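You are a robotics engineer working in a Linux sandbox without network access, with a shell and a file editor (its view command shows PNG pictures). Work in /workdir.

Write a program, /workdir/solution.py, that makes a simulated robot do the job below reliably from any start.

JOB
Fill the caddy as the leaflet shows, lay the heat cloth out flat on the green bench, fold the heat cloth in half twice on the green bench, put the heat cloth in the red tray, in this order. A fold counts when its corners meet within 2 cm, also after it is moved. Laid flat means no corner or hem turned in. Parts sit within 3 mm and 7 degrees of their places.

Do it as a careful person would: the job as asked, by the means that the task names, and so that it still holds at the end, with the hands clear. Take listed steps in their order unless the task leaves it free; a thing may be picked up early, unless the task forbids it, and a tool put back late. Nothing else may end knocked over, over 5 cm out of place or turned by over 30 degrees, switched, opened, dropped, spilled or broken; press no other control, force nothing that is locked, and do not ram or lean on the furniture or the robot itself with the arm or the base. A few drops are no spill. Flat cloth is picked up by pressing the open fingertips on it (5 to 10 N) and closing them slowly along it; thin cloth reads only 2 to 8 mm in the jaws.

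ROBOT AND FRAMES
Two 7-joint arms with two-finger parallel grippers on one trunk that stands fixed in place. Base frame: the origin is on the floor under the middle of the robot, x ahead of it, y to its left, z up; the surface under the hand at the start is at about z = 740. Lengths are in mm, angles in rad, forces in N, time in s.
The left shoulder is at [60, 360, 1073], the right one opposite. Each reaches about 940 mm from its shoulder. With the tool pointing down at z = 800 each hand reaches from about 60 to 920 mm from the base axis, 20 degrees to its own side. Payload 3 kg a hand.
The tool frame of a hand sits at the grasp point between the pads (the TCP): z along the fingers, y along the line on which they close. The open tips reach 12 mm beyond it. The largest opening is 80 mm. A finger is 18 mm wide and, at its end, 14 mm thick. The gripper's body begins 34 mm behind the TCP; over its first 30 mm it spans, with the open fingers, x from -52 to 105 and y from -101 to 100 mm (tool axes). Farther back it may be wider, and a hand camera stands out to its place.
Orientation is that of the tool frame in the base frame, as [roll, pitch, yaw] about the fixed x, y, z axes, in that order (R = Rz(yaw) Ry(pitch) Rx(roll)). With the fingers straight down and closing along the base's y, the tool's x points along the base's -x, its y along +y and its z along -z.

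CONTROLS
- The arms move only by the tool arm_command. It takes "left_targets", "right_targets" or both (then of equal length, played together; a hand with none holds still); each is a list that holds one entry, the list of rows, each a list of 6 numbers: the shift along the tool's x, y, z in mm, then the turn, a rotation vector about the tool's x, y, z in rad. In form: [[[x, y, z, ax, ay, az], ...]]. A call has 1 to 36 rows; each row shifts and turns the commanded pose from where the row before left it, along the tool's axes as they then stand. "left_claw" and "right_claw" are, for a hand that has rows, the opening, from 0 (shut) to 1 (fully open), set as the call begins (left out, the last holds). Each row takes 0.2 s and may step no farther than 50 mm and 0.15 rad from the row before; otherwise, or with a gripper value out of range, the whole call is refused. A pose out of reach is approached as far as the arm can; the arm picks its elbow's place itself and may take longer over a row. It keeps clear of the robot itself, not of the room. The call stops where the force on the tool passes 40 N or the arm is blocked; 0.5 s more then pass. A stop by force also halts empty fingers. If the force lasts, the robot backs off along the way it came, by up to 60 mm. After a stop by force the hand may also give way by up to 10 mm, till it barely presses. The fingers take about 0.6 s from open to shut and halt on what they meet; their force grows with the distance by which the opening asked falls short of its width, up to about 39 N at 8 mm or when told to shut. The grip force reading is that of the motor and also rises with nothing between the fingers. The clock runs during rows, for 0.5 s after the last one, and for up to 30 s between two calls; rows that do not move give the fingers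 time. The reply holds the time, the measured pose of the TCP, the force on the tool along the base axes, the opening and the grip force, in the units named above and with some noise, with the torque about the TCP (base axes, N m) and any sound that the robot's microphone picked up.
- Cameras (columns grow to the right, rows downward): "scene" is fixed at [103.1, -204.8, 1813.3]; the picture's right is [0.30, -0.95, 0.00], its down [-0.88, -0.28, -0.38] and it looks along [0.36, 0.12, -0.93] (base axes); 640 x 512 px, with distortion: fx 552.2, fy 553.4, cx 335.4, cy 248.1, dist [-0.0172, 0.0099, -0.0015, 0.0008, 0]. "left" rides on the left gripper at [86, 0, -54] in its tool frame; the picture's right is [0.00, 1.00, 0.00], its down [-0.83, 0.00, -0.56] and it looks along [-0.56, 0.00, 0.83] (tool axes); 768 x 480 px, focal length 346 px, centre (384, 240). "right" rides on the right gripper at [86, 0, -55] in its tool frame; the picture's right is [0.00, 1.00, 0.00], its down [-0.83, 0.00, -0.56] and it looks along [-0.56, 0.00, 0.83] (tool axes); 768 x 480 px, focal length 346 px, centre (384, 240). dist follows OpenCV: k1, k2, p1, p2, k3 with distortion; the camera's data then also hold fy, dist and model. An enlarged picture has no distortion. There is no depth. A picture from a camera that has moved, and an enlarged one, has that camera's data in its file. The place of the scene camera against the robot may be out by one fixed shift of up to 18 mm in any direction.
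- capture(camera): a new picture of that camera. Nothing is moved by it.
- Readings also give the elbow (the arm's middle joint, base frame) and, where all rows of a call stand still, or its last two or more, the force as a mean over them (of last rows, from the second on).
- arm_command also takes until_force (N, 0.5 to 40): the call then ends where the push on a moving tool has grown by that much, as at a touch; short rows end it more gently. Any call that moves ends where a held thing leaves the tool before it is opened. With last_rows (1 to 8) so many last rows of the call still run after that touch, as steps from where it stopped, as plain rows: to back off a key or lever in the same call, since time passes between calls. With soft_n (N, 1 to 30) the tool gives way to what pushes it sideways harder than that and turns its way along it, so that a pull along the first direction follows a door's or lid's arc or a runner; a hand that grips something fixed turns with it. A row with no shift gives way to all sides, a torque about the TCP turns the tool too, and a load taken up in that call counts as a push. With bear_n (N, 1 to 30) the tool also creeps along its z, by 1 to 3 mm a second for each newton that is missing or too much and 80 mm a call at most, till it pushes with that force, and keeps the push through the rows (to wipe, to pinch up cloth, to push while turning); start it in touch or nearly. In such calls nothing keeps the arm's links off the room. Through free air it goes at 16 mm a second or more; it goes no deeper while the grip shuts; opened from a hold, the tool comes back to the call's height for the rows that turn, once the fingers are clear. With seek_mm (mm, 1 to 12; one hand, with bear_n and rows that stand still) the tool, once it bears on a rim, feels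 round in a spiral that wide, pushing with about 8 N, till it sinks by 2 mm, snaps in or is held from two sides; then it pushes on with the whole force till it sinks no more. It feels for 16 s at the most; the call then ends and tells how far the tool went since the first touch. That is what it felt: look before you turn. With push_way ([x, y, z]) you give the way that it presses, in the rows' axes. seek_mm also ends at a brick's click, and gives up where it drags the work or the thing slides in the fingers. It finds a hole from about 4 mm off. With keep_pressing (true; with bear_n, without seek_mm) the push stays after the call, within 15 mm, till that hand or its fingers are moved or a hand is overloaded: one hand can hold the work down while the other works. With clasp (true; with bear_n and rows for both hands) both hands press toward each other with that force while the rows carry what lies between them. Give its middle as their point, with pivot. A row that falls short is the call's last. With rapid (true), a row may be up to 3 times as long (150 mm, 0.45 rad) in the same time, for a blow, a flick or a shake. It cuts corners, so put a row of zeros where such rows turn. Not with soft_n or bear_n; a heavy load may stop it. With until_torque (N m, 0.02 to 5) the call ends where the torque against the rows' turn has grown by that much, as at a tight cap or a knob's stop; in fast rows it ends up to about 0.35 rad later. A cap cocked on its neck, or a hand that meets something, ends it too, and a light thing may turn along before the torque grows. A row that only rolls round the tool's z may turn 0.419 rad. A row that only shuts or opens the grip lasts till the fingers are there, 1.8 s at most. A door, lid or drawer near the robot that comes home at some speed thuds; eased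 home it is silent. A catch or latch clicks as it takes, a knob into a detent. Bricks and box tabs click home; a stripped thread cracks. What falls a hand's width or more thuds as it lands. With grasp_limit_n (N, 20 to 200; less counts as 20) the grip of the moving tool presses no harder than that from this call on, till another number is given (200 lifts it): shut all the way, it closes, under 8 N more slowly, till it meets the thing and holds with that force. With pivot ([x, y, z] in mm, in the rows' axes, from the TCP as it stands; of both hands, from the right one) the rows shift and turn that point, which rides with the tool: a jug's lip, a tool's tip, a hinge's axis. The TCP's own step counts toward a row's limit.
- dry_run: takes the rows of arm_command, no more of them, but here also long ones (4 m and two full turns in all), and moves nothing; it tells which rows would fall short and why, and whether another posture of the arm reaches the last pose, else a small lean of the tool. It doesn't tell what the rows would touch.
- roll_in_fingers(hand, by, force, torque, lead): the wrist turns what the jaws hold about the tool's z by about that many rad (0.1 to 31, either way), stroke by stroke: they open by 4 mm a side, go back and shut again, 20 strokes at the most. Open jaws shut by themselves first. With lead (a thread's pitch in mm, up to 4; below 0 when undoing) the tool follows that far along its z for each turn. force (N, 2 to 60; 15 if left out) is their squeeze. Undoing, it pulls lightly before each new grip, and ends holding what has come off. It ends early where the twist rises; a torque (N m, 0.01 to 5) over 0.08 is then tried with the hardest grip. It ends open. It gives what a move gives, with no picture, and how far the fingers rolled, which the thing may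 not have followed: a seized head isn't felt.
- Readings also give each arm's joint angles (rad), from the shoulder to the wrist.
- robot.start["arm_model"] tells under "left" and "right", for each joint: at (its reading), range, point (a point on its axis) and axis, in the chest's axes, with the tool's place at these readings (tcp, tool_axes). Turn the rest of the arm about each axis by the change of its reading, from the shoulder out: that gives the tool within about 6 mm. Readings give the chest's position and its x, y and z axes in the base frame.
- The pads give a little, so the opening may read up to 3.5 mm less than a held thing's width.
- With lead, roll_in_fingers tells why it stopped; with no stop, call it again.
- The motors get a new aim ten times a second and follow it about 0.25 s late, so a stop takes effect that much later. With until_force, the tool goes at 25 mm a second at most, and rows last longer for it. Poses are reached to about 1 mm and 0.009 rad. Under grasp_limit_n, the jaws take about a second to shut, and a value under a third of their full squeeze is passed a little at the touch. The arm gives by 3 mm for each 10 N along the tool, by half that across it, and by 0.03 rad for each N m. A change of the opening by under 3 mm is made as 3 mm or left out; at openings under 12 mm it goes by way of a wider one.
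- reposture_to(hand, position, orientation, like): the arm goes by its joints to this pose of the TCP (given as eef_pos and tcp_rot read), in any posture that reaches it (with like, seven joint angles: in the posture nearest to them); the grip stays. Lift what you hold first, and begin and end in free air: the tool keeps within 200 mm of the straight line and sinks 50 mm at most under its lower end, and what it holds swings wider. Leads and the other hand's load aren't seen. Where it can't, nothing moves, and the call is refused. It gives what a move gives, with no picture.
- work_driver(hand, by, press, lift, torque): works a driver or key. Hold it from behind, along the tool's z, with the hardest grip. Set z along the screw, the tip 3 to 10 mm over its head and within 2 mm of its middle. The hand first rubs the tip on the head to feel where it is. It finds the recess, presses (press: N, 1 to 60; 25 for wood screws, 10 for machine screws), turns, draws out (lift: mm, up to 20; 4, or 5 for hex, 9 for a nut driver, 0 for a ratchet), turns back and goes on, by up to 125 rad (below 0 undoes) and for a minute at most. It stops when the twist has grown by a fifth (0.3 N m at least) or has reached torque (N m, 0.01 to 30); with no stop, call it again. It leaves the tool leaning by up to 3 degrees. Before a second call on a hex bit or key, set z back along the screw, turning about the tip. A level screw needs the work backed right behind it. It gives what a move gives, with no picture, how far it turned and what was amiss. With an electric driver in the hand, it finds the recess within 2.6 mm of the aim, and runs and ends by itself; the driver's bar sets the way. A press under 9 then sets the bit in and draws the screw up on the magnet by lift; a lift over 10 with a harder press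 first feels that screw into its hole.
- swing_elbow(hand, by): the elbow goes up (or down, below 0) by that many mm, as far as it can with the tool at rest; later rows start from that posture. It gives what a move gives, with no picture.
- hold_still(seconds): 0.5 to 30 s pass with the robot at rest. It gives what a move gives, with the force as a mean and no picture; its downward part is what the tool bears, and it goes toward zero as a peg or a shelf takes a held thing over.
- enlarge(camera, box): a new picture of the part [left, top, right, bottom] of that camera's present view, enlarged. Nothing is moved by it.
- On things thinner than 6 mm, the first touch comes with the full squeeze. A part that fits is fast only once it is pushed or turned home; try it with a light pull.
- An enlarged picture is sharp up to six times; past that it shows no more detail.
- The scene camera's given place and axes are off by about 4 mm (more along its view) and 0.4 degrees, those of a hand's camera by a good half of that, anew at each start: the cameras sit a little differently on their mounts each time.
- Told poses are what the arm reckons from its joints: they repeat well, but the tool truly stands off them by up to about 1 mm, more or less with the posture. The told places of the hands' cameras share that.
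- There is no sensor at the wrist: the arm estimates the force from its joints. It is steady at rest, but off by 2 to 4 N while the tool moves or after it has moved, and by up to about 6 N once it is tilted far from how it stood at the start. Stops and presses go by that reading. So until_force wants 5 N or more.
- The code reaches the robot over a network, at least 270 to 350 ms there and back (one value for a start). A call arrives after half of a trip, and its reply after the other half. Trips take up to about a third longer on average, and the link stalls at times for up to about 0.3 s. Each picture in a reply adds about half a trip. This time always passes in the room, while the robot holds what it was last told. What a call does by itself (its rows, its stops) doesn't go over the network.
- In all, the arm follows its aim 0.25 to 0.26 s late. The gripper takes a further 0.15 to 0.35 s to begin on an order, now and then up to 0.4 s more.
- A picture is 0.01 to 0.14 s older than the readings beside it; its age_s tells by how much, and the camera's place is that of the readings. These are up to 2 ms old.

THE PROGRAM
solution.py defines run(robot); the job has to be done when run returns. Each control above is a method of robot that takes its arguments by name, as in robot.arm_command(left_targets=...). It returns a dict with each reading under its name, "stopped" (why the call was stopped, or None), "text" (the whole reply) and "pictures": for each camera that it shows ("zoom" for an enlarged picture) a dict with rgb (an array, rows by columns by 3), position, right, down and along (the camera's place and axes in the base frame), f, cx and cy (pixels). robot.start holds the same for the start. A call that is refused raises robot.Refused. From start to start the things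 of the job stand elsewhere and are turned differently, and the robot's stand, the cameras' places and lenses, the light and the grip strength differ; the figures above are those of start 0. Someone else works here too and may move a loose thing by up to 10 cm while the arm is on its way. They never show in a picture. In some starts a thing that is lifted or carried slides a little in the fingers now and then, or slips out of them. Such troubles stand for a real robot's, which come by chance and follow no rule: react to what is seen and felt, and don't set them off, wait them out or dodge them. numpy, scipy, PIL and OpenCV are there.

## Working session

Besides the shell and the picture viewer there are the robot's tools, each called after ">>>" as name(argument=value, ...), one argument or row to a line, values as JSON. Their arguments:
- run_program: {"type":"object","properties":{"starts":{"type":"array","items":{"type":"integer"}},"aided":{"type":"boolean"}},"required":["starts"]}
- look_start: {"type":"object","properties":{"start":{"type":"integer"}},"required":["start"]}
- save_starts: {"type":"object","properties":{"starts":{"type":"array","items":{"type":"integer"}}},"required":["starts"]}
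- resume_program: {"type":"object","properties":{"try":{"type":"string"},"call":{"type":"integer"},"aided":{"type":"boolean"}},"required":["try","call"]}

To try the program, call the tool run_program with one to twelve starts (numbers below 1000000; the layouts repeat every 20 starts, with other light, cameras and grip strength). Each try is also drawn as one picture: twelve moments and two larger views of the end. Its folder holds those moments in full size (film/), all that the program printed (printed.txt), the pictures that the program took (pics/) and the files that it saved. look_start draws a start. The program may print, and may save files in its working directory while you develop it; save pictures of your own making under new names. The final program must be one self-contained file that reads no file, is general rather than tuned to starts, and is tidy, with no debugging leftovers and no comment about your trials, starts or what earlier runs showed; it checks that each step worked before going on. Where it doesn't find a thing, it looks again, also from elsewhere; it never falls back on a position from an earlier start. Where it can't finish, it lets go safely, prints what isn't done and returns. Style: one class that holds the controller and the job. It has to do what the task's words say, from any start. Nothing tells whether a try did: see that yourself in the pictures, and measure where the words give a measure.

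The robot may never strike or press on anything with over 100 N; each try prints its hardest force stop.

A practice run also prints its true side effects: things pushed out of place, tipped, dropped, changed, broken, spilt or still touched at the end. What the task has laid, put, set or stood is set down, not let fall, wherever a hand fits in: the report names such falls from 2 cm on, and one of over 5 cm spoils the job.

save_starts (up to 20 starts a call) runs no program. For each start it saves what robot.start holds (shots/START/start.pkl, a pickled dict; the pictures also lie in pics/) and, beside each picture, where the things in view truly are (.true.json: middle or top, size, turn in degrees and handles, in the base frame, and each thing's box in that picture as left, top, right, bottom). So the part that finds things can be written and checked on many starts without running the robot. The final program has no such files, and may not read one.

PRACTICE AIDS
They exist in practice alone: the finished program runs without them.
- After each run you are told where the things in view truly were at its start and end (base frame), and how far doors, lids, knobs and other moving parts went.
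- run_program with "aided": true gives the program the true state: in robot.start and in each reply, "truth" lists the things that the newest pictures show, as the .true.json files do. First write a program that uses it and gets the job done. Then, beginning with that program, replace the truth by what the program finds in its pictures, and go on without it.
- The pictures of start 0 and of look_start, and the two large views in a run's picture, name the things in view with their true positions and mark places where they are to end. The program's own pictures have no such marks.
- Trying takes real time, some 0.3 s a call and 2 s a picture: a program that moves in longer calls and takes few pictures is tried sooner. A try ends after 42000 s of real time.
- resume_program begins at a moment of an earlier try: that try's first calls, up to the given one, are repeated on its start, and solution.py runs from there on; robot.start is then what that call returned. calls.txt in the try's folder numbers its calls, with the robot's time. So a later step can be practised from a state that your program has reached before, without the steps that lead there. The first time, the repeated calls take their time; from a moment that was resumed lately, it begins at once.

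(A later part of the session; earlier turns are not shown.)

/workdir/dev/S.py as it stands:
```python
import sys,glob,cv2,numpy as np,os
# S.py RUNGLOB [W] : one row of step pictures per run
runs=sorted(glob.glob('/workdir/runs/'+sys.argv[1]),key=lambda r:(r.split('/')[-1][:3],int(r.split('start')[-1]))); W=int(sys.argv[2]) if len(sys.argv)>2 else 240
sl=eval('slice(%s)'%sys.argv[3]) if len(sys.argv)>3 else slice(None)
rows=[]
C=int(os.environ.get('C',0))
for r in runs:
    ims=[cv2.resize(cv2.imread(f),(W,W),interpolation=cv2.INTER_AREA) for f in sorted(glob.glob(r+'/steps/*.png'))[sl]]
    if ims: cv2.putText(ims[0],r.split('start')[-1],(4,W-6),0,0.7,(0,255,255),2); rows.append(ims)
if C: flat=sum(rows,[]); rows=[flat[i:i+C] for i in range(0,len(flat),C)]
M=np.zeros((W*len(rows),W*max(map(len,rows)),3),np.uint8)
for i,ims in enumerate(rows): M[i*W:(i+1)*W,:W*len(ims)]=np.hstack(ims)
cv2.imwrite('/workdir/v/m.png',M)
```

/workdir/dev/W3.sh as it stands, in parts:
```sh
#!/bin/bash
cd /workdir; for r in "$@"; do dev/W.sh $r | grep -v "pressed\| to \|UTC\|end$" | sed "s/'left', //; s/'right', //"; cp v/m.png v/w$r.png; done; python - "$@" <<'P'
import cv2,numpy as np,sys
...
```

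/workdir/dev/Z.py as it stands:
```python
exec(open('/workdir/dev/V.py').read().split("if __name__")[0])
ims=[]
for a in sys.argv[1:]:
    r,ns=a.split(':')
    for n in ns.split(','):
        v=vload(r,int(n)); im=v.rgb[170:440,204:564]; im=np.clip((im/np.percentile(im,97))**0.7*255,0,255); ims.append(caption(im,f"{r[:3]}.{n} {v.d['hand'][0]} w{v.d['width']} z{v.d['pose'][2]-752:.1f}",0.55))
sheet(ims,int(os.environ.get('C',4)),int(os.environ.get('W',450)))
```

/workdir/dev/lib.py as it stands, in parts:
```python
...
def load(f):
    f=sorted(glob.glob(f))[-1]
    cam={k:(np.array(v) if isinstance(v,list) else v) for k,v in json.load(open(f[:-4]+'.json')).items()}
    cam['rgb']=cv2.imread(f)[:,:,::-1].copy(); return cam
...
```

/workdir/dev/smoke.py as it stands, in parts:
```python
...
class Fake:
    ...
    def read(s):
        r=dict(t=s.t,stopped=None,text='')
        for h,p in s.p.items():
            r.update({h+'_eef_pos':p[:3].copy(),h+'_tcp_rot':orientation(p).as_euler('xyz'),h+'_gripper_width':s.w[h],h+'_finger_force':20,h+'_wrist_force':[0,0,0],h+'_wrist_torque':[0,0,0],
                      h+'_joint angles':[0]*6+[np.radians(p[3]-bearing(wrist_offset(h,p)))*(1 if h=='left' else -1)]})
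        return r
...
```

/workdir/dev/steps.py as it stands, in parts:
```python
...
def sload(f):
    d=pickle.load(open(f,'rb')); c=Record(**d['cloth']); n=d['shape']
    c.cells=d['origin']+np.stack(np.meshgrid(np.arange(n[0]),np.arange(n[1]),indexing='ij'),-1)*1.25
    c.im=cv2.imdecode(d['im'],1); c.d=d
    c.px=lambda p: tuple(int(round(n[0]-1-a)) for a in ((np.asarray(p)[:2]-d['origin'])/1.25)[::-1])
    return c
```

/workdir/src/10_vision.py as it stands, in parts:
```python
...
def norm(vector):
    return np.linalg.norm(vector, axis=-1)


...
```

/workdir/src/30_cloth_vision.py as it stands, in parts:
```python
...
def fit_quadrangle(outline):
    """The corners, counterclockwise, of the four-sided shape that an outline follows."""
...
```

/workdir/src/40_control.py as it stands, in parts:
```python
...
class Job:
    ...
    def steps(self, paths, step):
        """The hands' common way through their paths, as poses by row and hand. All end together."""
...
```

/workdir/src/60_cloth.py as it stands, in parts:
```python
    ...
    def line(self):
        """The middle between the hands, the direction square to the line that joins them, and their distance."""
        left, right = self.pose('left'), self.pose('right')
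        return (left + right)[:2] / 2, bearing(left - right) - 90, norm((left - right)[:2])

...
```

```bash
cd /workdir; ls runs | tail -30
```

```text
042_start0
043_start113
043_start114
043_start115
043_start116
043_start117
043_start118
043_start119
043_start120
043_start121
043_start122
043_start123
043_start125
044_start0
045_start116
046_start116
047_start116
048_start116
049_start116
050_start116
051_start116
052_start116
053_start116
054_start116
055_start116
056_start116
057_start116
058_start116
059_start116
060_start116
```

```bash
cd /workdir && for r in 054 055 056 057 060; do echo "== $r"; grep -v "STEP\|cloth (\| to \|end$" runs/${r}_start116/log.txt | sed "s/'left', //; s/'right', //" | awk 'NR==1 || NR>7' | cut -c1-260; done; cat dev/W.sh
```

```text
== 054
[410] {'one': (15, 40, None), 'spine': (16, 42, 0), 'open': (15, 42, -8), 'lead': (-5, 3), 'F': (7, 7), 'w1': (17, 20), 'rise': (5, 6)}
[468] FOLDED [29.6, 30.4] [[-161, 164, 1], [-150, -162, 3], [-148, -167, 4], [-156, 161, 0]] [5, 6]
[509] pressed [(([ 754.3, -133.2,    0.4,    0. ]), (6.3)), (([755.8,  47. ,  -7.9,   0. ]), (6.8))]
[509] from [[-166.0, -82.0], [161.0, -81.0], [166.0, -79.0], [-163.0, -76.0]]
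[512] arched [('spine', (754.3), 19.3, 1.1), ('open', (755.8), 18.3, 1.0)] [[9, 2], [-9, 0], [-10, -1], [8, 2]] 13
[518] shut [('spine', (756.3), 4.2, 23.1), ('open', (759.2), 5.2, 23.0)] [[13, -1], [-13, 5], [-15, 4], [11, -1]] 15
[522] lifted [('spine', (768.2), 4.2, 22.8), ('open', (770.7), 5.2, 23.4)] [[15, -1], [-14, 5], [-15, 3], [13, -1]] 17
[530] hanging [4.2, 5.2] [[-15, -80, 15], [11, -79, 22], [6, -78, 16], [-15, -74, 14]] [6, 8, 22, 22, 28, 28]
[540] FOLDED [30.4, 29.4] [[-151, -82, 4], [-134, -81, 0], [-144, -82, 0], [-150, -78, 3]] [4, 8, 9, 10, 17, 18]
== 055
[410] {'one': (15, 40, None), 'spine': (16, 42, 0), 'open': (15, 42, -8), 'lead': (0, 0), 'F': (7, 7), 'w1': (17, 13), 'rise': (5, 6), 'slow': {'bear_n': 1}}
[501] from [[-173.0, -77.0], [160.0, -77.0], [169.0, -70.0], [-168.0, -74.0]]
[511] arched [('spine', (754.3), 12.0, 1.4), ('open', (755.6), 14.1, 5.3)] [[31, -13], [-11, 0], [-8, 1], [8, 4]] 13
[514] move (['stopped in row 3 (right hand): the held thing left the tool; the commanded pose is now the measured one'], [(([ 635.,  -27.,  756., -135.,   -0.,    0.]), ([ 636.,  -29.,  760., -135.,    0.,    0.])), (([ 538., -127.,  758.,   46.,   -8.,   -0.]
[520] shut [('spine', (756.0), 4.2, 8.0), ('open', (757.7), 2.1, 22.6)] [[28, -13], [-8, 4], [-6, 6], [7, 6]] 15
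[524] lifted [('spine', (772.0), 4.2, 8.1), ('open', (772.3), 2.1, 23.1)] [[28, -11], [-11, 6], [-8, 7], [6, 6]] 17
[532] hanging [4.2, 2.1] [[-15, -79, 20], [18, -76, 25], [33, -2, 0], [3, -9, 0]] [30, 35, 73, 75, 80, 93]
[541] FOLDED [30.0, 30.0] [[-148, -84, 1], [-142, -72, 0], [-174, 5, 0], [-184, 13, 0]] [13, 13, 85, 93, 96, 104]
== 056
[410] {'one': (15, 40, None), 'spine': (16, 42, 0), 'open': (15, 42, -8), 'lead': (0, 0), 'F': (7, 7), 'w1': (17, 13), 'rise': (5, 6), 'seq': 15}
[500] from [[-175.0, -78.0], [159.0, -80.0], [165.0, -74.0], [-171.0, -70.0]]
[527] arched [('spine', (770.9), 5.0, 3.1), ('open', (755.6), 13.2, 0.5)] [[16, 8], [-14, 9], [-8, 10], [9, 8]] 13
[537] shut [('spine', (770.8), 5.0, 2.9), ('open', (758.8), 2.9, 3.3)] [[22, 2], [-14, 9], [-8, 10], [10, 8]] 15
[541] lifted [('spine', (771.8), 5.0, 3.1), ('open', (772.8), 2.9, 3.0)] [[23, 1], [-14, 9], [-8, 10], [9, 8]] 17
[549] hanging [5.0, 2.9] [[-1, -71, 21], [18, -73, 30], [66, 47, 3], [29, 45, 0]] [22, 37, 123, 124, 133, 138]
[558] FOLDED [29.4, 30.2] [[-150, -75, 0], [-108, -40, 0], [-130, 26, 0], [-194, 44, 10]] [55, 67, 70, 104, 121, 128]
== 057
[410] {'one': (15, 40, None), 'spine': (16, 42, 0), 'open': (15, 42, -8), 'lead': (0, -4), 'F': (7, 7), 'w1': (17, 13), 'rise': (5, 6), 'seq': 30}
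[500] from [[-179.0, -76.0], [155.0, -79.0], [162.0, -74.0], [-175.0, -67.0]]
[524] arched [('spine', (787.2), 2.5, 23.0), ('open', (754.9), 13.2, 0.7)] [[19, 16], [-14, 10], [-13, 8], [16, 9]] 13
[534] shut [('spine', (787.2), 2.5, 23.1), ('open', (758.3), 5.7, 4.7)] [[16, 19], [-19, 8], [-15, 6], [14, 11]] 15
[538] lifted [('spine', (772.4), 2.5, 22.6), ('open', (772.1), 2.5, 23.1)] [[16, 18], [-29, 0], [-20, -1], [13, 11]] 17
[546] hanging [2.5, 2.5] [[-17, -59, 16], [9, -71, 37], [8, -69, 19], [-8, -60, 20]] [10, 18, 19, 27, 28, 36]
[556] FOLDED [29.6, 30.4] [[-165, -58, 1], [-124, -74, 0], [-149, -67, 0], [-160, -57, 0]] [5, 15, 18, 26, 40, 44]
== 060
[410] {'one': (15, 40, None), 'spine': (16, 42, 0), 'open': (18, 52, -8), 'lead': (0, 0), 'F': (7, 5), 'travel': {'one': 23, 'spine': 26, 'open': 28}, 'rise': (5, 4), 'seq': 50}
[502] from [[-175.0, -77.0], [159.0, -84.0], [166.0, -79.0], [-170.0, -67.0]]
[518] guide arched [('spine', (805.5), 4.2, 23.1), ('open', (777.8), 52.1, 0.1)] [[13, 27], [-12, 29], [-13, 28], [12, 24]] 13
[527] arched [('spine', (805.8), 4.2, 22.9), ('open', (754.9), 23.1, 1.3)] [[28, 18], [-27, 21], [-26, 20], [24, 16]] 15
[537] shut [('spine', (805.7), 4.2, 23.3), ('open', (756.9), 5.0, 3.3)] [[40, 10], [-26, 22], [-25, 20], [33, 10]] 17
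[541] lifted [('spine', (772.2), 4.2, 22.8), ('open', (772.1), 5.0, 3.3)] [[43, 7], [-27, 18], [-24, 19], [38, 5]] 19
[550] hanging [4.2, 5.0] [[9, -82, 41], [28, -85, 52], [19, -78, 28], [4, -74, 39]] [9, 16, 18, 21, 27, 29]
[563] FOLDED [29.6, 30.2] [[-134, -90, 0], [-75, -46, 0], [-141, -80, 0], [-134, -79, 2]] [7, 10, 12, 68, 73, 74]
#!/bin/bash
# W.sh RUN : log + steps + jaw close-ups of a run_wide try
cd /workdir; r=$(ls -d runs/$1* | tail -1); date; grep -v "cloth (\|STEP" $r/log.txt | cut -c1-220
ns=$(grep "arched\|shut\|lifted" $r/log.txt | grep -v "one" | awk '{print $NF}')
l=$(for n in $ns; do echo -n "$n,"; done); m=$(for n in $ns; do echo -n "$((n+1)),"; done)
C=3 python dev/S.py "$1*" 400; cp v/m.png v/a.png; C=$(echo $ns | wc -w) W=450 python dev/Z.py $1:$l${m%,}
python - <<P
import cv2,numpy as np
a=cv2.imread('v/a.png');b=cv2.imread('v/m.png');w=max(a.shape[1],b.shape[1]);p=lambda i:np.pad(i,((0,0),(0,w-i.shape[1]),(0,0)));cv2.imwrite('v/m.png',np.vstack([p(a),p(b)]))
P
```

```bash
cd /workdir && cat dev/steps.py; cat > /tmp/bias.py <<'P'
import glob,pickle,sys
exec(open('/workdir/dev/steps.py').read())
for r in sorted(glob.glob('/workdir/runs/04[38]_start*')+glob.glob('/workdir/runs/05[14]_start*')+glob.glob('/workdir/runs/060_start*')):
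    for f in sorted(glob.glob(r+'/steps/*.pkl')):
        d=pickle.load(open(f,'rb'))
        if not d['truth']: continue
        c=np.array(d['truth']['own_corners']); o=d['cloth']['outline']; s=d['cloth']['share']
        q=fit_quadrangle(o)
        if s>0.97:
            e=np.array([q[norm(q-p[:2]).argmin()]-p[:2] for p in c])
            if norm(e).max()<9: print(r[-12:],f[-6:-4],round(s,3),'mean',e.mean(0).round(1),'res',norm(e-e.mean(0)).round(1),'sides',norm(np.roll(q,-1,0)-q).round(), norm(np.roll(c,-1,0)-c).round())
P
python /tmp/bias.py 2>&1 | tail -40; grep -n "error" src/*.py
```

```text
exec(open('/workdir/dev/V.py').read().split("if __name__")[0])
def sload(f):
    d=pickle.load(open(f,'rb')); c=Record(**d['cloth']); n=d['shape']
    c.cells=d['origin']+np.stack(np.meshgrid(np.arange(n[0]),np.arange(n[1]),indexing='ij'),-1)*1.25
    c.im=cv2.imdecode(d['im'],1); c.d=d
    c.px=lambda p: tuple(int(round(n[0]-1-a)) for a in ((np.asarray(p)[:2]-d['origin'])/1.25)[::-1])
    return c
043_start113 02 0.982 mean [-6.4  0.4] res [1.2 2.6 1.  3.5] sides [317. 321. 330. 336.] [334. 315. 317. 331.]
043_start113 03 0.982 mean [-6.4  0.4] res [1.2 2.5 0.9 3.5] sides [317. 321. 331. 335.] [334. 315. 317. 331.]
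043_start113 04 0.997 mean [-7.1 -0.4] res [1.  2.9 1.3 4.2] sides [328. 321. 329. 336.] [334. 326. 316. 331.]
043_start113 05 0.997 mean [-7.1 -0.4] res [1.  2.9 1.3 4.2] sides [328. 321. 329. 336.] [334. 326. 316. 331.]
043_start115 02 0.992 mean [ 0.4 -1.9] res [0.3 4.2 3.4 7.2] sides [335. 332. 330. 315.] [331. 331. 319. 314.]
043_start115 03 0.996 mean [ 0.6 -2.1] res [0.6 4.  4.1 7.6] sides [335. 332. 330. 318.] [331. 331. 319. 316.]
043_start115 07 1.041 mean [ 1.  -1.8] res [4.3 5.6 1.8 4.8] sides [334. 336. 338. 334.] [330. 336. 328. 329.]
043_start115 08 1.041 mean [ 1.  -1.8] res [4.3 5.6 1.8 4.8] sides [334. 336. 338. 334.] [330. 336. 328. 329.]
043_start116 02 1.009 mean [-0.6 -1.7] res [0.4 1.9 1.4 1.4] sides [335. 329. 325. 332.] [333. 328. 325. 332.]
043_start116 03 1.009 mean [-0.6 -1.7] res [0.4 1.9 1.4 1.4] sides [335. 329. 325. 332.] [333. 328. 325. 332.]
043_start122 05 0.984 mean [-5.7 -1.3] res [1.3 2.4 2.1 2.6] sides [333. 312. 324. 337.] [331. 316. 322. 334.]
043_start122 06 1.008 mean [-3.2 -2.1] res [2.4 1.8 3.9 0.8] sides [330. 327. 337. 329.] [329. 324. 328. 334.]
043_start122 07 1.008 mean [-3.2 -2.1] res [2.4 1.8 3.9 0.8] sides [330. 327. 337. 329.] [329. 324. 328. 334.]
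043_start125 05 1.01 mean [1. 1.] res [3.2 6.9 2.1 2.7] sides [332. 322. 337. 331.] [323. 323. 337. 332.]
043_start125 06 1.01 mean [1. 1.] res [3.2 6.9 2.1 2.7] sides [332. 322. 337. 331.] [323. 323. 337. 332.]
048_start116 01 1.009 mean [-0.5 -1.6] res [0.3 1.9 1.5 1.3] sides [335. 329. 325. 332.] [333. 328. 325. 332.]
051_start116 01 1.009 mean [-0.5 -1.6] res [0.3 2.  1.5 1.3] sides [335. 329. 325. 332.] [333. 328. 325. 332.]
054_start116 01 1.009 mean [-0.7 -1.7] res [0.3 1.9 1.6 1.3] sides [335. 329. 325. 332.] [333. 328. 325. 332.]
060_start116 01 1.009 mean [-0.6 -1.5] res [0.2 1.9 1.5 1.2] sides [335. 329. 325. 332.] [333. 328. 325. 332.]
src/10_vision.py:157:def mount(view, error):
src/10_vision.py:158:    """Set the camera's place from the told one and its mounting error (shift in mm, turn in rad)."""
src/10_vision.py:160:    view.position = position + axes @ error[:3]
src/10_vision.py:161:    view.axes = axes @ Rotation.from_rotvec(error[3:]).as_matrix()
src/10_vision.py:324:    """The camera's mounting error and the caddy's pose from close views of the caddy, or None."""
src/10_vision.py:328:        errors = [values[:6] / (1, 1, 2, 0.0017, 0.0017, 0.0017)]  # the mount is never far out
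src/10_vision.py:331:            errors.append(((unproject(view, pixels, CADDY_TOP) - points) * normals).sum(1)[good])
src/10_vision.py:332:        return np.concatenate(errors)
src/40_control.py:125:                      error=np.zeros(6), cast=None)
src/40_control.py:140:        mount(view, camera.error)
src/50_caddy.py:28:        self.cameras['left'].error, self.caddy = fit
src/50_caddy.py:42:            mount(view, self.cameras['left'].error)
```

```bash
cd /workdir && for r in 051 052 053 054 055 057 058 060; do echo "== $r"; grep "from\|hanging\|FOLDED" runs/${r}_start116/log.txt | head -3 | cut -c1-160; done; python - <<'P'
import pickle,glob
for s,ns in (('113',(2,4)),('122',(5,6)),('115',(7,)),('116',(2,)),('125',(5,))):
    for n in ns:
        d=pickle.load(open(f'/workdir/runs/043_start{s}/steps/{n:02d}.pkl','rb')) if 0 else None
P
sed -n 130,200p src/10_vision.py
```

```text
== 051
[438] from [[-165.0, 174.0], [-164.0, -160.0], [164.0, -166.0], [166.0, 159.0]]
[461] hanging [2.5, 2.5] [[-6, 169, 16], [-12, -157, 19], [5, -166, 19], [-1, 161, 19]] [10, 20]
[470] FOLDED [29.4, 29.4] [[-161, 166, 1], [-160, -158, 1], [-157, -165, 0], [-154, 162, 0]] [7, 8]
== 052
[438] from [[-165.0, 175.0], [-164.0, -159.0], [163.0, -166.0], [166.0, 159.0]]
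[457] hanging [2.5, 2.5] [[-3, 172, 16], [-16, -156, 17], [4, -165, 15], [1, 163, 18]] [11, 23]
[466] FOLDED [29.4, 30.4] [[-160, 165, 1], [-150, -161, 1], [-147, -168, 1], [-156, 161, 0]] [6, 8]
== 053
[438] from [[-160.0, 175.0], [-159.0, -159.0], [169.0, -166.0], [172.0, 159.0]]
[459] hanging [2.5, 2.1] [[3, 173, 33], [-30, -147, 35], [-25, -165, 17], [2, 163, 16]] [20, 26]
[468] FOLDED [29.6, 30.2] [[-129, 180, 0], [-147, -148, 2], [-151, -168, 0], [-155, 162, 2]] [20, 33]
== 054
[438] from [[-170.0, 175.0], [-169.0, -159.0], [159.0, -167.0], [162.0, 158.0]]
[459] hanging [2.7, 2.5] [[0, 171, 15], [-19, -156, 18], [1, -166, 16], [2, 163, 17]] [9, 23]
[468] FOLDED [29.6, 30.4] [[-161, 164, 1], [-150, -162, 3], [-148, -167, 4], [-156, 161, 0]] [5, 6]
== 055
[431] from [[-166.0, 173.0], [-163.0, -161.0], [165.0, -166.0], [166.0, 159.0]]
[459] hanging [2.5, 2.5] [[-5, 171, 22], [-11, -155, 22], [12, -167, 23], [0, 162, 23]] [10, 27]
[467] FOLDED [29.4, 29.8] [[-150, 170, 2], [-148, -163, 0], [-141, -172, 0], [-148, 164, 0]] [7, 11]
== 057
[431] from [[-165.0, 174.0], [-164.0, -159.0], [164.0, -166.0], [167.0, 159.0]]
[458] hanging [2.5, 2.5] [[-9, 174, 23], [-19, -154, 22], [1, -164, 20], [-1, 165, 25]] [12, 23]
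[467] FOLDED [29.4, 29.4] [[-151, 171, 0], [-148, -162, 1], [-143, -168, 1], [-142, 168, 0]] [8, 10]
== 058
[431] from [[-165.0, 173.0], [-163.0, -160.0], [165.0, -167.0], [167.0, 158.0]]
[458] hanging [2.5, 2.5] [[-10, 173, 22], [-14, -156, 22], [7, -165, 21], [-4, 162, 25]] [13, 24]
[467] FOLDED [29.4, 29.6] [[-150, 170, 1], [-149, -162, 0], [-144, -169, 0], [-143, 166, 0]] [8, 8]
== 060
[431] from [[-165.0, 174.0], [-163.0, -160.0], [164.0, -166.0], [167.0, 159.0]]
[459] hanging [2.3, 2.5] [[3, 173, 22], [-13, -155, 22], [4, -165, 21], [7, 164, 31]] [13, 21]
[469] FOLDED [30.4, 29.6] [[-150, 172, 0], [-149, -161, 1], [-144, -168, 1], [-140, 167, 0]] [9, 11]
def tints(rgb):
    """Per pixel: log(red/green), log(blue/green) and log(green)."""
    log = np.log(cv2.GaussianBlur(rgb, (0, 0), 0.8) + 6)
    return np.dstack([log[..., 0] - log[..., 1], log[..., 2] - log[..., 1], log[..., 1]])


def make_view(picture, tool, opening):
    """A picture with its camera, and a mask of the pixels that the hand's own fingers leave free."""
    rgb = picture['rgb'].astype(np.float32)
    axes = np.stack([picture['right'], picture['down'], picture['along']], 1).astype(float)
    view = Record(rgb=rgb, tints=tints(rgb), told=(np.array(picture['position'], float), axes),
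                  focal=picture['f'], centre=np.array([picture['cx'], picture['cy']]) - 0.5,
                  free=np.ones(rgb.shape[:2], np.float32), cast=None, maps={})
    mount(view, np.zeros(6))
    section = [(-3, 15), (17, 15), (17, -7), (29, -23), (29, -40), (8, -40), (-3, -7)]
    for side in (-1, 1):
        finger = [(x, side * (opening / 2 + y), z) for x in (-13, 13) for y, z in section]
        hide(view, tool[0] + tool[1].apply(finger))
    return view


def hide(view, points):
    """Leave the part of a picture that a convex thing covers out of all measuring."""
    if ((points - view.position) @ view.axes[:, 2]).min() > 5:
        cv2.fillConvexPoly(view.free, cv2.convexHull(project(view, points).astype(np.int32)), 0)


def mount(view, error):
    """Set the camera's place from the told one and its mounting error (shift in mm, turn in rad)."""
    position, axes = view.told
    view.position = position + axes @ error[:3]
    view.axes = axes @ Rotation.from_rotvec(error[3:]).as_matrix()


def project(view, points):
    local = (points - view.position) @ view.axes
    return view.centre + view.focal * local[..., :2] / np.maximum(local[..., 2:], 1.0)


def unproject(view, pixels, height):
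    """Where the rays through the pixels meet the level plane at that height."""
    rays = at((pixels - view.centre) / view.focal, 1.0) @ view.axes.T
    reach = (height - view.position[2]) / np.minimum(rays[..., 2], -1e-3)
    return view.position[:2] + rays[..., :2] * reach[..., None]


def sample(view, image, points):
    """The image's values at points of the room; zero outside the picture."""
    pixels = project(view, points).astype(np.float32).reshape(-1, 2)
    padded = np.concatenate([pixels, np.zeros((-len(pixels) % 1024, 2), np.float32)])
    values = cv2.remap(image, padded.reshape(-1, 1024, 2), None, cv2.INTER_LINEAR)
    return values.reshape(len(padded), -1)[:len(pixels)].reshape(points.shape[:-1] + image.shape[2:])


def colour_cast(views):
    """The tints of the bench, which fills most of the work area, where it mirrors the sky least."""
    area = at(grid((380, -250), (700, 500), 6), BENCH)
    seen = np.concatenate([sample(v, v.tints, area)[sample(v, v.free, area) > 0.99] for v in views])
    rough = np.median(seen[seen[:, 0] < np.percentile(seen[:, 0], 40)], 0)
    seen = seen[(np.abs(seen - rough) < (0.15, 0.3, 9)).all(1)]
    return np.median(seen[seen[:, 1] < np.percentile(seen[:, 1], 30)], 0)


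def coloured(view, name):
    """Per pixel, from 0 to 1, how well it has the named colour."""
    if name not in view.maps:
        low, high = np.array(COLOURS[name]).T
        relative = view.tints - view.cast
        inside = np.minimum(relative - low, high - relative) / (0.06, 0.06, 0.2) + 0.5
        glare = (view.rgb[..., :2].min(-1) > 249) * (name in ('block', 'candle', 'cloth', 'paper'))
        view.maps[name] = np.clip(inside.min(-1), glare, 1).astype(np.float32)
```

```bash
cd /workdir && cat > /tmp/skew.py <<'P'
import glob,pickle,sys
exec(open('/workdir/dev/steps.py').read())
last=None
for r in sorted(glob.glob('/workdir/runs/03[56]_start*')+glob.glob('/workdir/runs/043_start*')):
    for f in sorted(glob.glob(r+'/steps/*.pkl')):
        d=pickle.load(open(f,'rb'))
        if not d['truth']: continue
        c=np.array(d['truth']['own_corners']); s=norm(np.roll(c,-1,0)-c)
        if s.min()>318 and (last is None or np.abs(last-c).max()>1):
            print(r[-12:],f[-6:-4],s.round(),'diag',round(norm(c[0]-c[2])),round(norm(c[1]-c[3])), d['truth']['lies_open']); last=c
print(d['truth'])
P
python /tmp/skew.py 2>&1 | tail -30
```

```text
043_start114 08 [328. 337. 332. 327.] diag 474 462 0.99
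043_start115 07 [330. 336. 328. 329.] diag 471 464 1.0
043_start116 02 [333. 328. 325. 332.] diag 474 459 0.98
043_start122 06 [329. 324. 328. 334.] diag 471 459 0.95
043_start125 05 [323. 323. 337. 332.] diag 467 462 0.97
{'name': 'heat cloth', 'centre': [491.0, -114.0, 747.0], 'corners': [[398.0, -196.0, 769.0], [552.0, -204.0, 764.0], [588.0, -61.0, 748.0], [398.0, -45.0, 747.0]], 'top_z': 774.0, 'own_corners': [[398.0, -45.0, 747.0], [391.0, -57.0, 741.0], [494.0, 5.0, 741.0], [486.0, 6.0, 744.0]], 'lies_open': 0.29}
```

```bash
cd /workdir && cat > /tmp/half.py <<'P'
import glob,pickle,sys
exec(open('/workdir/dev/steps.py').read())
ims=[]
for r in ('054','055','057','060'):
    c=sload(f'/workdir/runs/{r}_start116/steps/02.pkl'); t=np.array(c.d['truth']['own_corners']); q=fit_quadrangle(c.outline)
    im=cv2.resize(c.im,None,fx=2,fy=2,interpolation=cv2.INTER_CUBIC); n=c.im.shape[0]
    px=lambda p: tuple(int(round(2*(n-1-a)+.5)) for a in ((np.asarray(p)[:2]-c.d['origin'])/1.25)[::-1])
    for p in t: cv2.circle(im,px(p),2,(0,0,255),-1)
    for a,b in zip(q,np.roll(q,-1,0)): cv2.line(im,px(a),px(b),(255,0,0),1)
    for h,p in c.d['plan'].poses.items(): cv2.circle(im,px(p),3,(255,0,255),1)
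    ims.append(im[90:-90,90:-90,::-1]); print(r,q.round(1).tolist(),t.tolist())
cv2.imwrite('/workdir/v/m.png',np.vstack([np.hstack(ims[:2]),np.hstack(ims[2:])]))
P
python /tmp/half.py
```

```text
054 [[406.4, -25.2], [649.0, -251.6], [765.0, -131.6], [518.9, 99.3]] [[405.0, -22.0, 742.0], [644.0, -245.0, 744.0], [649.0, -247.0, 745.0], [411.0, -20.0, 741.0]]
055 [[408.2, -13.9], [650.3, -256.6], [763.4, -137.1], [529.4, 102.2]] [[409.0, -9.0, 743.0], [645.0, -245.0, 741.0], [656.0, -246.0, 741.0], [415.0, -11.0, 741.0]]
057 [[406.5, -12.5], [648.0, -251.9], [762.4, -133.6], [526.2, 104.2]] [[407.0, -7.0, 741.0], [644.0, -243.0, 742.0], [652.0, -244.0, 742.0], [416.0, -3.0, 741.0]]
060 [[409.0, -15.5], [650.3, -253.8], [764.7, -137.0], [525.0, 105.1]] [[408.0, -10.0, 741.0], [645.0, -245.0, 742.0], [654.0, -246.0, 742.0], [418.0, -6.0, 741.0]]
```

View /workdir/v/m.png

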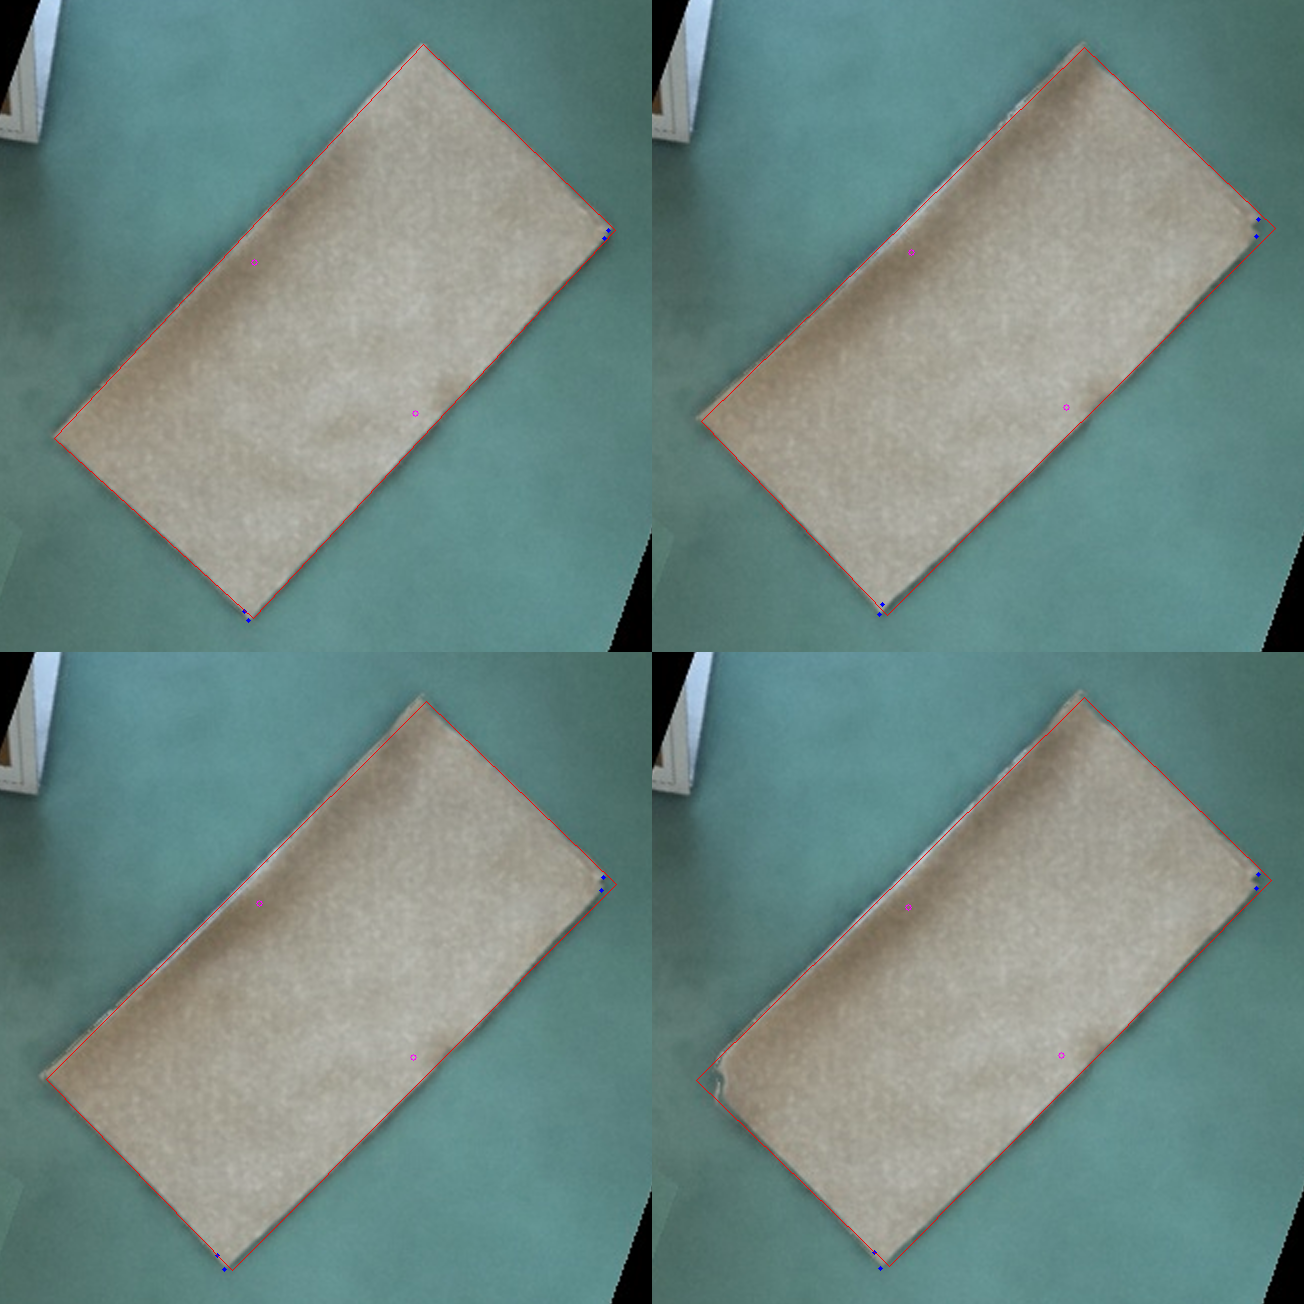

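```bash
cd /workdir && sed -n 200,235p src/10_vision.py && sed -n 1,60p src/50_caddy.py && cat dev/ed.py dev/Z.py
```

```text
        view.maps[name] = np.clip(inside.min(-1), glare, 1).astype(np.float32)
    return view.maps[name]


def blend(views, name, points):
    """The mean match with a colour at the points over the views, and how many views see them."""
    seen = [sample(v, v.free, points) for v in views]
    total = sum(sample(v, coloured(v, name), points) * s for v, s in zip(views, seen))
    return total / np.maximum(sum(seen), 0.5), sum(seen)


def grown(mask, radius):
    """A mask grown by a radius in cells, or shrunk where that is negative."""
    if radius < 0:
        return ~grown(~mask, -radius)
    return cv2.distanceTransform(np.uint8(~mask), cv2.DIST_L2, cv2.DIST_MASK_PRECISE) <= radius


def opened(mask, radius):
    return grown(grown(mask, -radius), radius)


def largest(mask):
    """The largest connected part of a mask."""
    count, labels, stats, _ = cv2.connectedComponentsWithStats(np.uint8(mask))
    return labels == 1 + stats[1:, cv2.CC_STAT_AREA].argmax() if count > 1 else mask


def match_pattern(cells, maps, pattern, angles):
    """The pose at which a level pattern best fits maps of the cells, and that fit from 0 to 1.

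    For points of its own frame, the pattern gives one set of weights, for or against, for each map.
    """
    step = cells[1, 0, 0] - cells[0, 0, 0]
    count = int(230 / step)
    patch = grid((-count, -count), (count + 1, count + 1), 1) * step

    # ------------------------------------------------------------ filling the caddy

    def survey(self, shift=0.0):
        """Views of the whole work area, with the bench, the leaflet, the tray and the caddy found in them."""
        views = [self.look_from((x - shift / 2, y + shift), 1230, pitch) for x, y, pitch in (
            (450, -20, 34), (450, 250, 34), (450, 520, 34), (570, 540, 15), (570, 300, 15), (570, 60, 15))]
        self.cameras['left'].cast = colour_cast(views)
        for view in views:
            view.cast = self.cameras['left'].cast
        self.bench = find_bench(views)
        self.leaflet = find_leaflet(views, self.bench)
        self.tray = find_tray(views, self.bench)
        self.caddy, _ = find_caddy(views, self.bench, (220, -250), (900, 720))
        cells = grid((200, -300), (900, 700), 10).reshape(-1, 2)
        self.covered = cells[blend(views, 'bench', at(cells, BENCH))[0] < 0.3]
        return views

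    def calibrate_camera(self):
        """Use the caddy as a target, to learn how the left camera truly sits on its mount."""
        views = []
        for yaw, side, height in ((0, -90, 1040), (0, 50, 930), (-90, 0, 930), (-180, 0, 930)):
            self.reach('left', tool_pose(placed((-25, side), (*self.caddy[:2], yaw)), height, yaw), 930, opening=80)
            views.append(self.look('left', at(self.caddy, CADDY_TOP), 90))
        fit = calibrate(views, self.caddy)
        if fit is None:
            return None
        self.cameras['left'].error, self.caddy = fit
        return dot_colours(views, self.caddy)

    def room_at(self, cells):
        """How far places are from the caddy, the leaflet and the tray."""
        return np.min([gap(box(self.caddy, np.negative(CADDY_HALF), CADDY_HALF), cells),
                       gap(box(self.leaflet, (0, -210), (193, 210)), cells),
                       gap(box(self.tray, (-115, -115), (115, 115)), cells)], 0)

    def find_loose(self, views, names):
        """Find the named parts where they stand on the bench."""
        cells = grid((200, -400), (900, 720), 2.5).reshape(-1, 2)
        cells = cells[(gap(self.bench, cells) < 0) & (self.room_at(cells) > 8)]
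        for view in views:
            mount(view, self.cameras['left'].error)
        self.loose = [Record(name=name, pose=pose, sure=score > 0.5) for name in dict.fromkeys(names)
                      for pose, score in find_parts(views, name, cells, names.count(name)) if score > 0.28]

    def hole_pose(self, hole):
        return np.append(placed(hole, self.caddy), self.caddy[2])

    def fill_caddy(self):
        """Tubes by the dots at their holes, then the candles, the block and the glue."""
        for shift in (0, 50, -50):
            views = self.survey(shift)
            colours = self.calibrate_camera()
            if colours:
                break
        else:
            raise Unfinished('the caddy was not found')
        places = dict(zip(colours, TUBE_HOLES))
        waiting = [Record(name=name, hole=hole, step=step, failures=0) for name, hole, step in zip(
            TUBE_COLOURS + ('candle', 'candle', 'block', 'glue'),
def edit(p, *pairs):
    p='/workdir/'+(p if '/' in p else 'src/'+p); s=open(p).read()
    for a,b in pairs:
        assert s.count(a)==1,(p,a,s.count(a)); s=s.replace(a,b)
    open(p,'w').write(s)
def between(p, a, b, new):
    p='/workdir/'+(p if '/' in p else 'src/'+p); s=open(p).read(); i=s.index(a); j=s.index(b,i+1) if b else len(s)
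    open(p,'w').write(s[:i]+new+s[j:])
exec(open('/workdir/dev/V.py').read().split("if __name__")[0])
ims=[]
for a in sys.argv[1:]:
    r,ns=a.split(':')
    for n in ns.split(','):
        v=vload(r,int(n)); im=v.rgb[170:440,204:564]; im=np.clip((im/np.percentile(im,97))**0.7*255,0,255); ims.append(caption(im,f"{r[:3]}.{n} {v.d['hand'][0]} w{v.d['width']} z{v.d['pose'][2]-752:.1f}",0.55))
sheet(ims,int(os.environ.get('C',4)),int(os.environ.get('W',450)))
```

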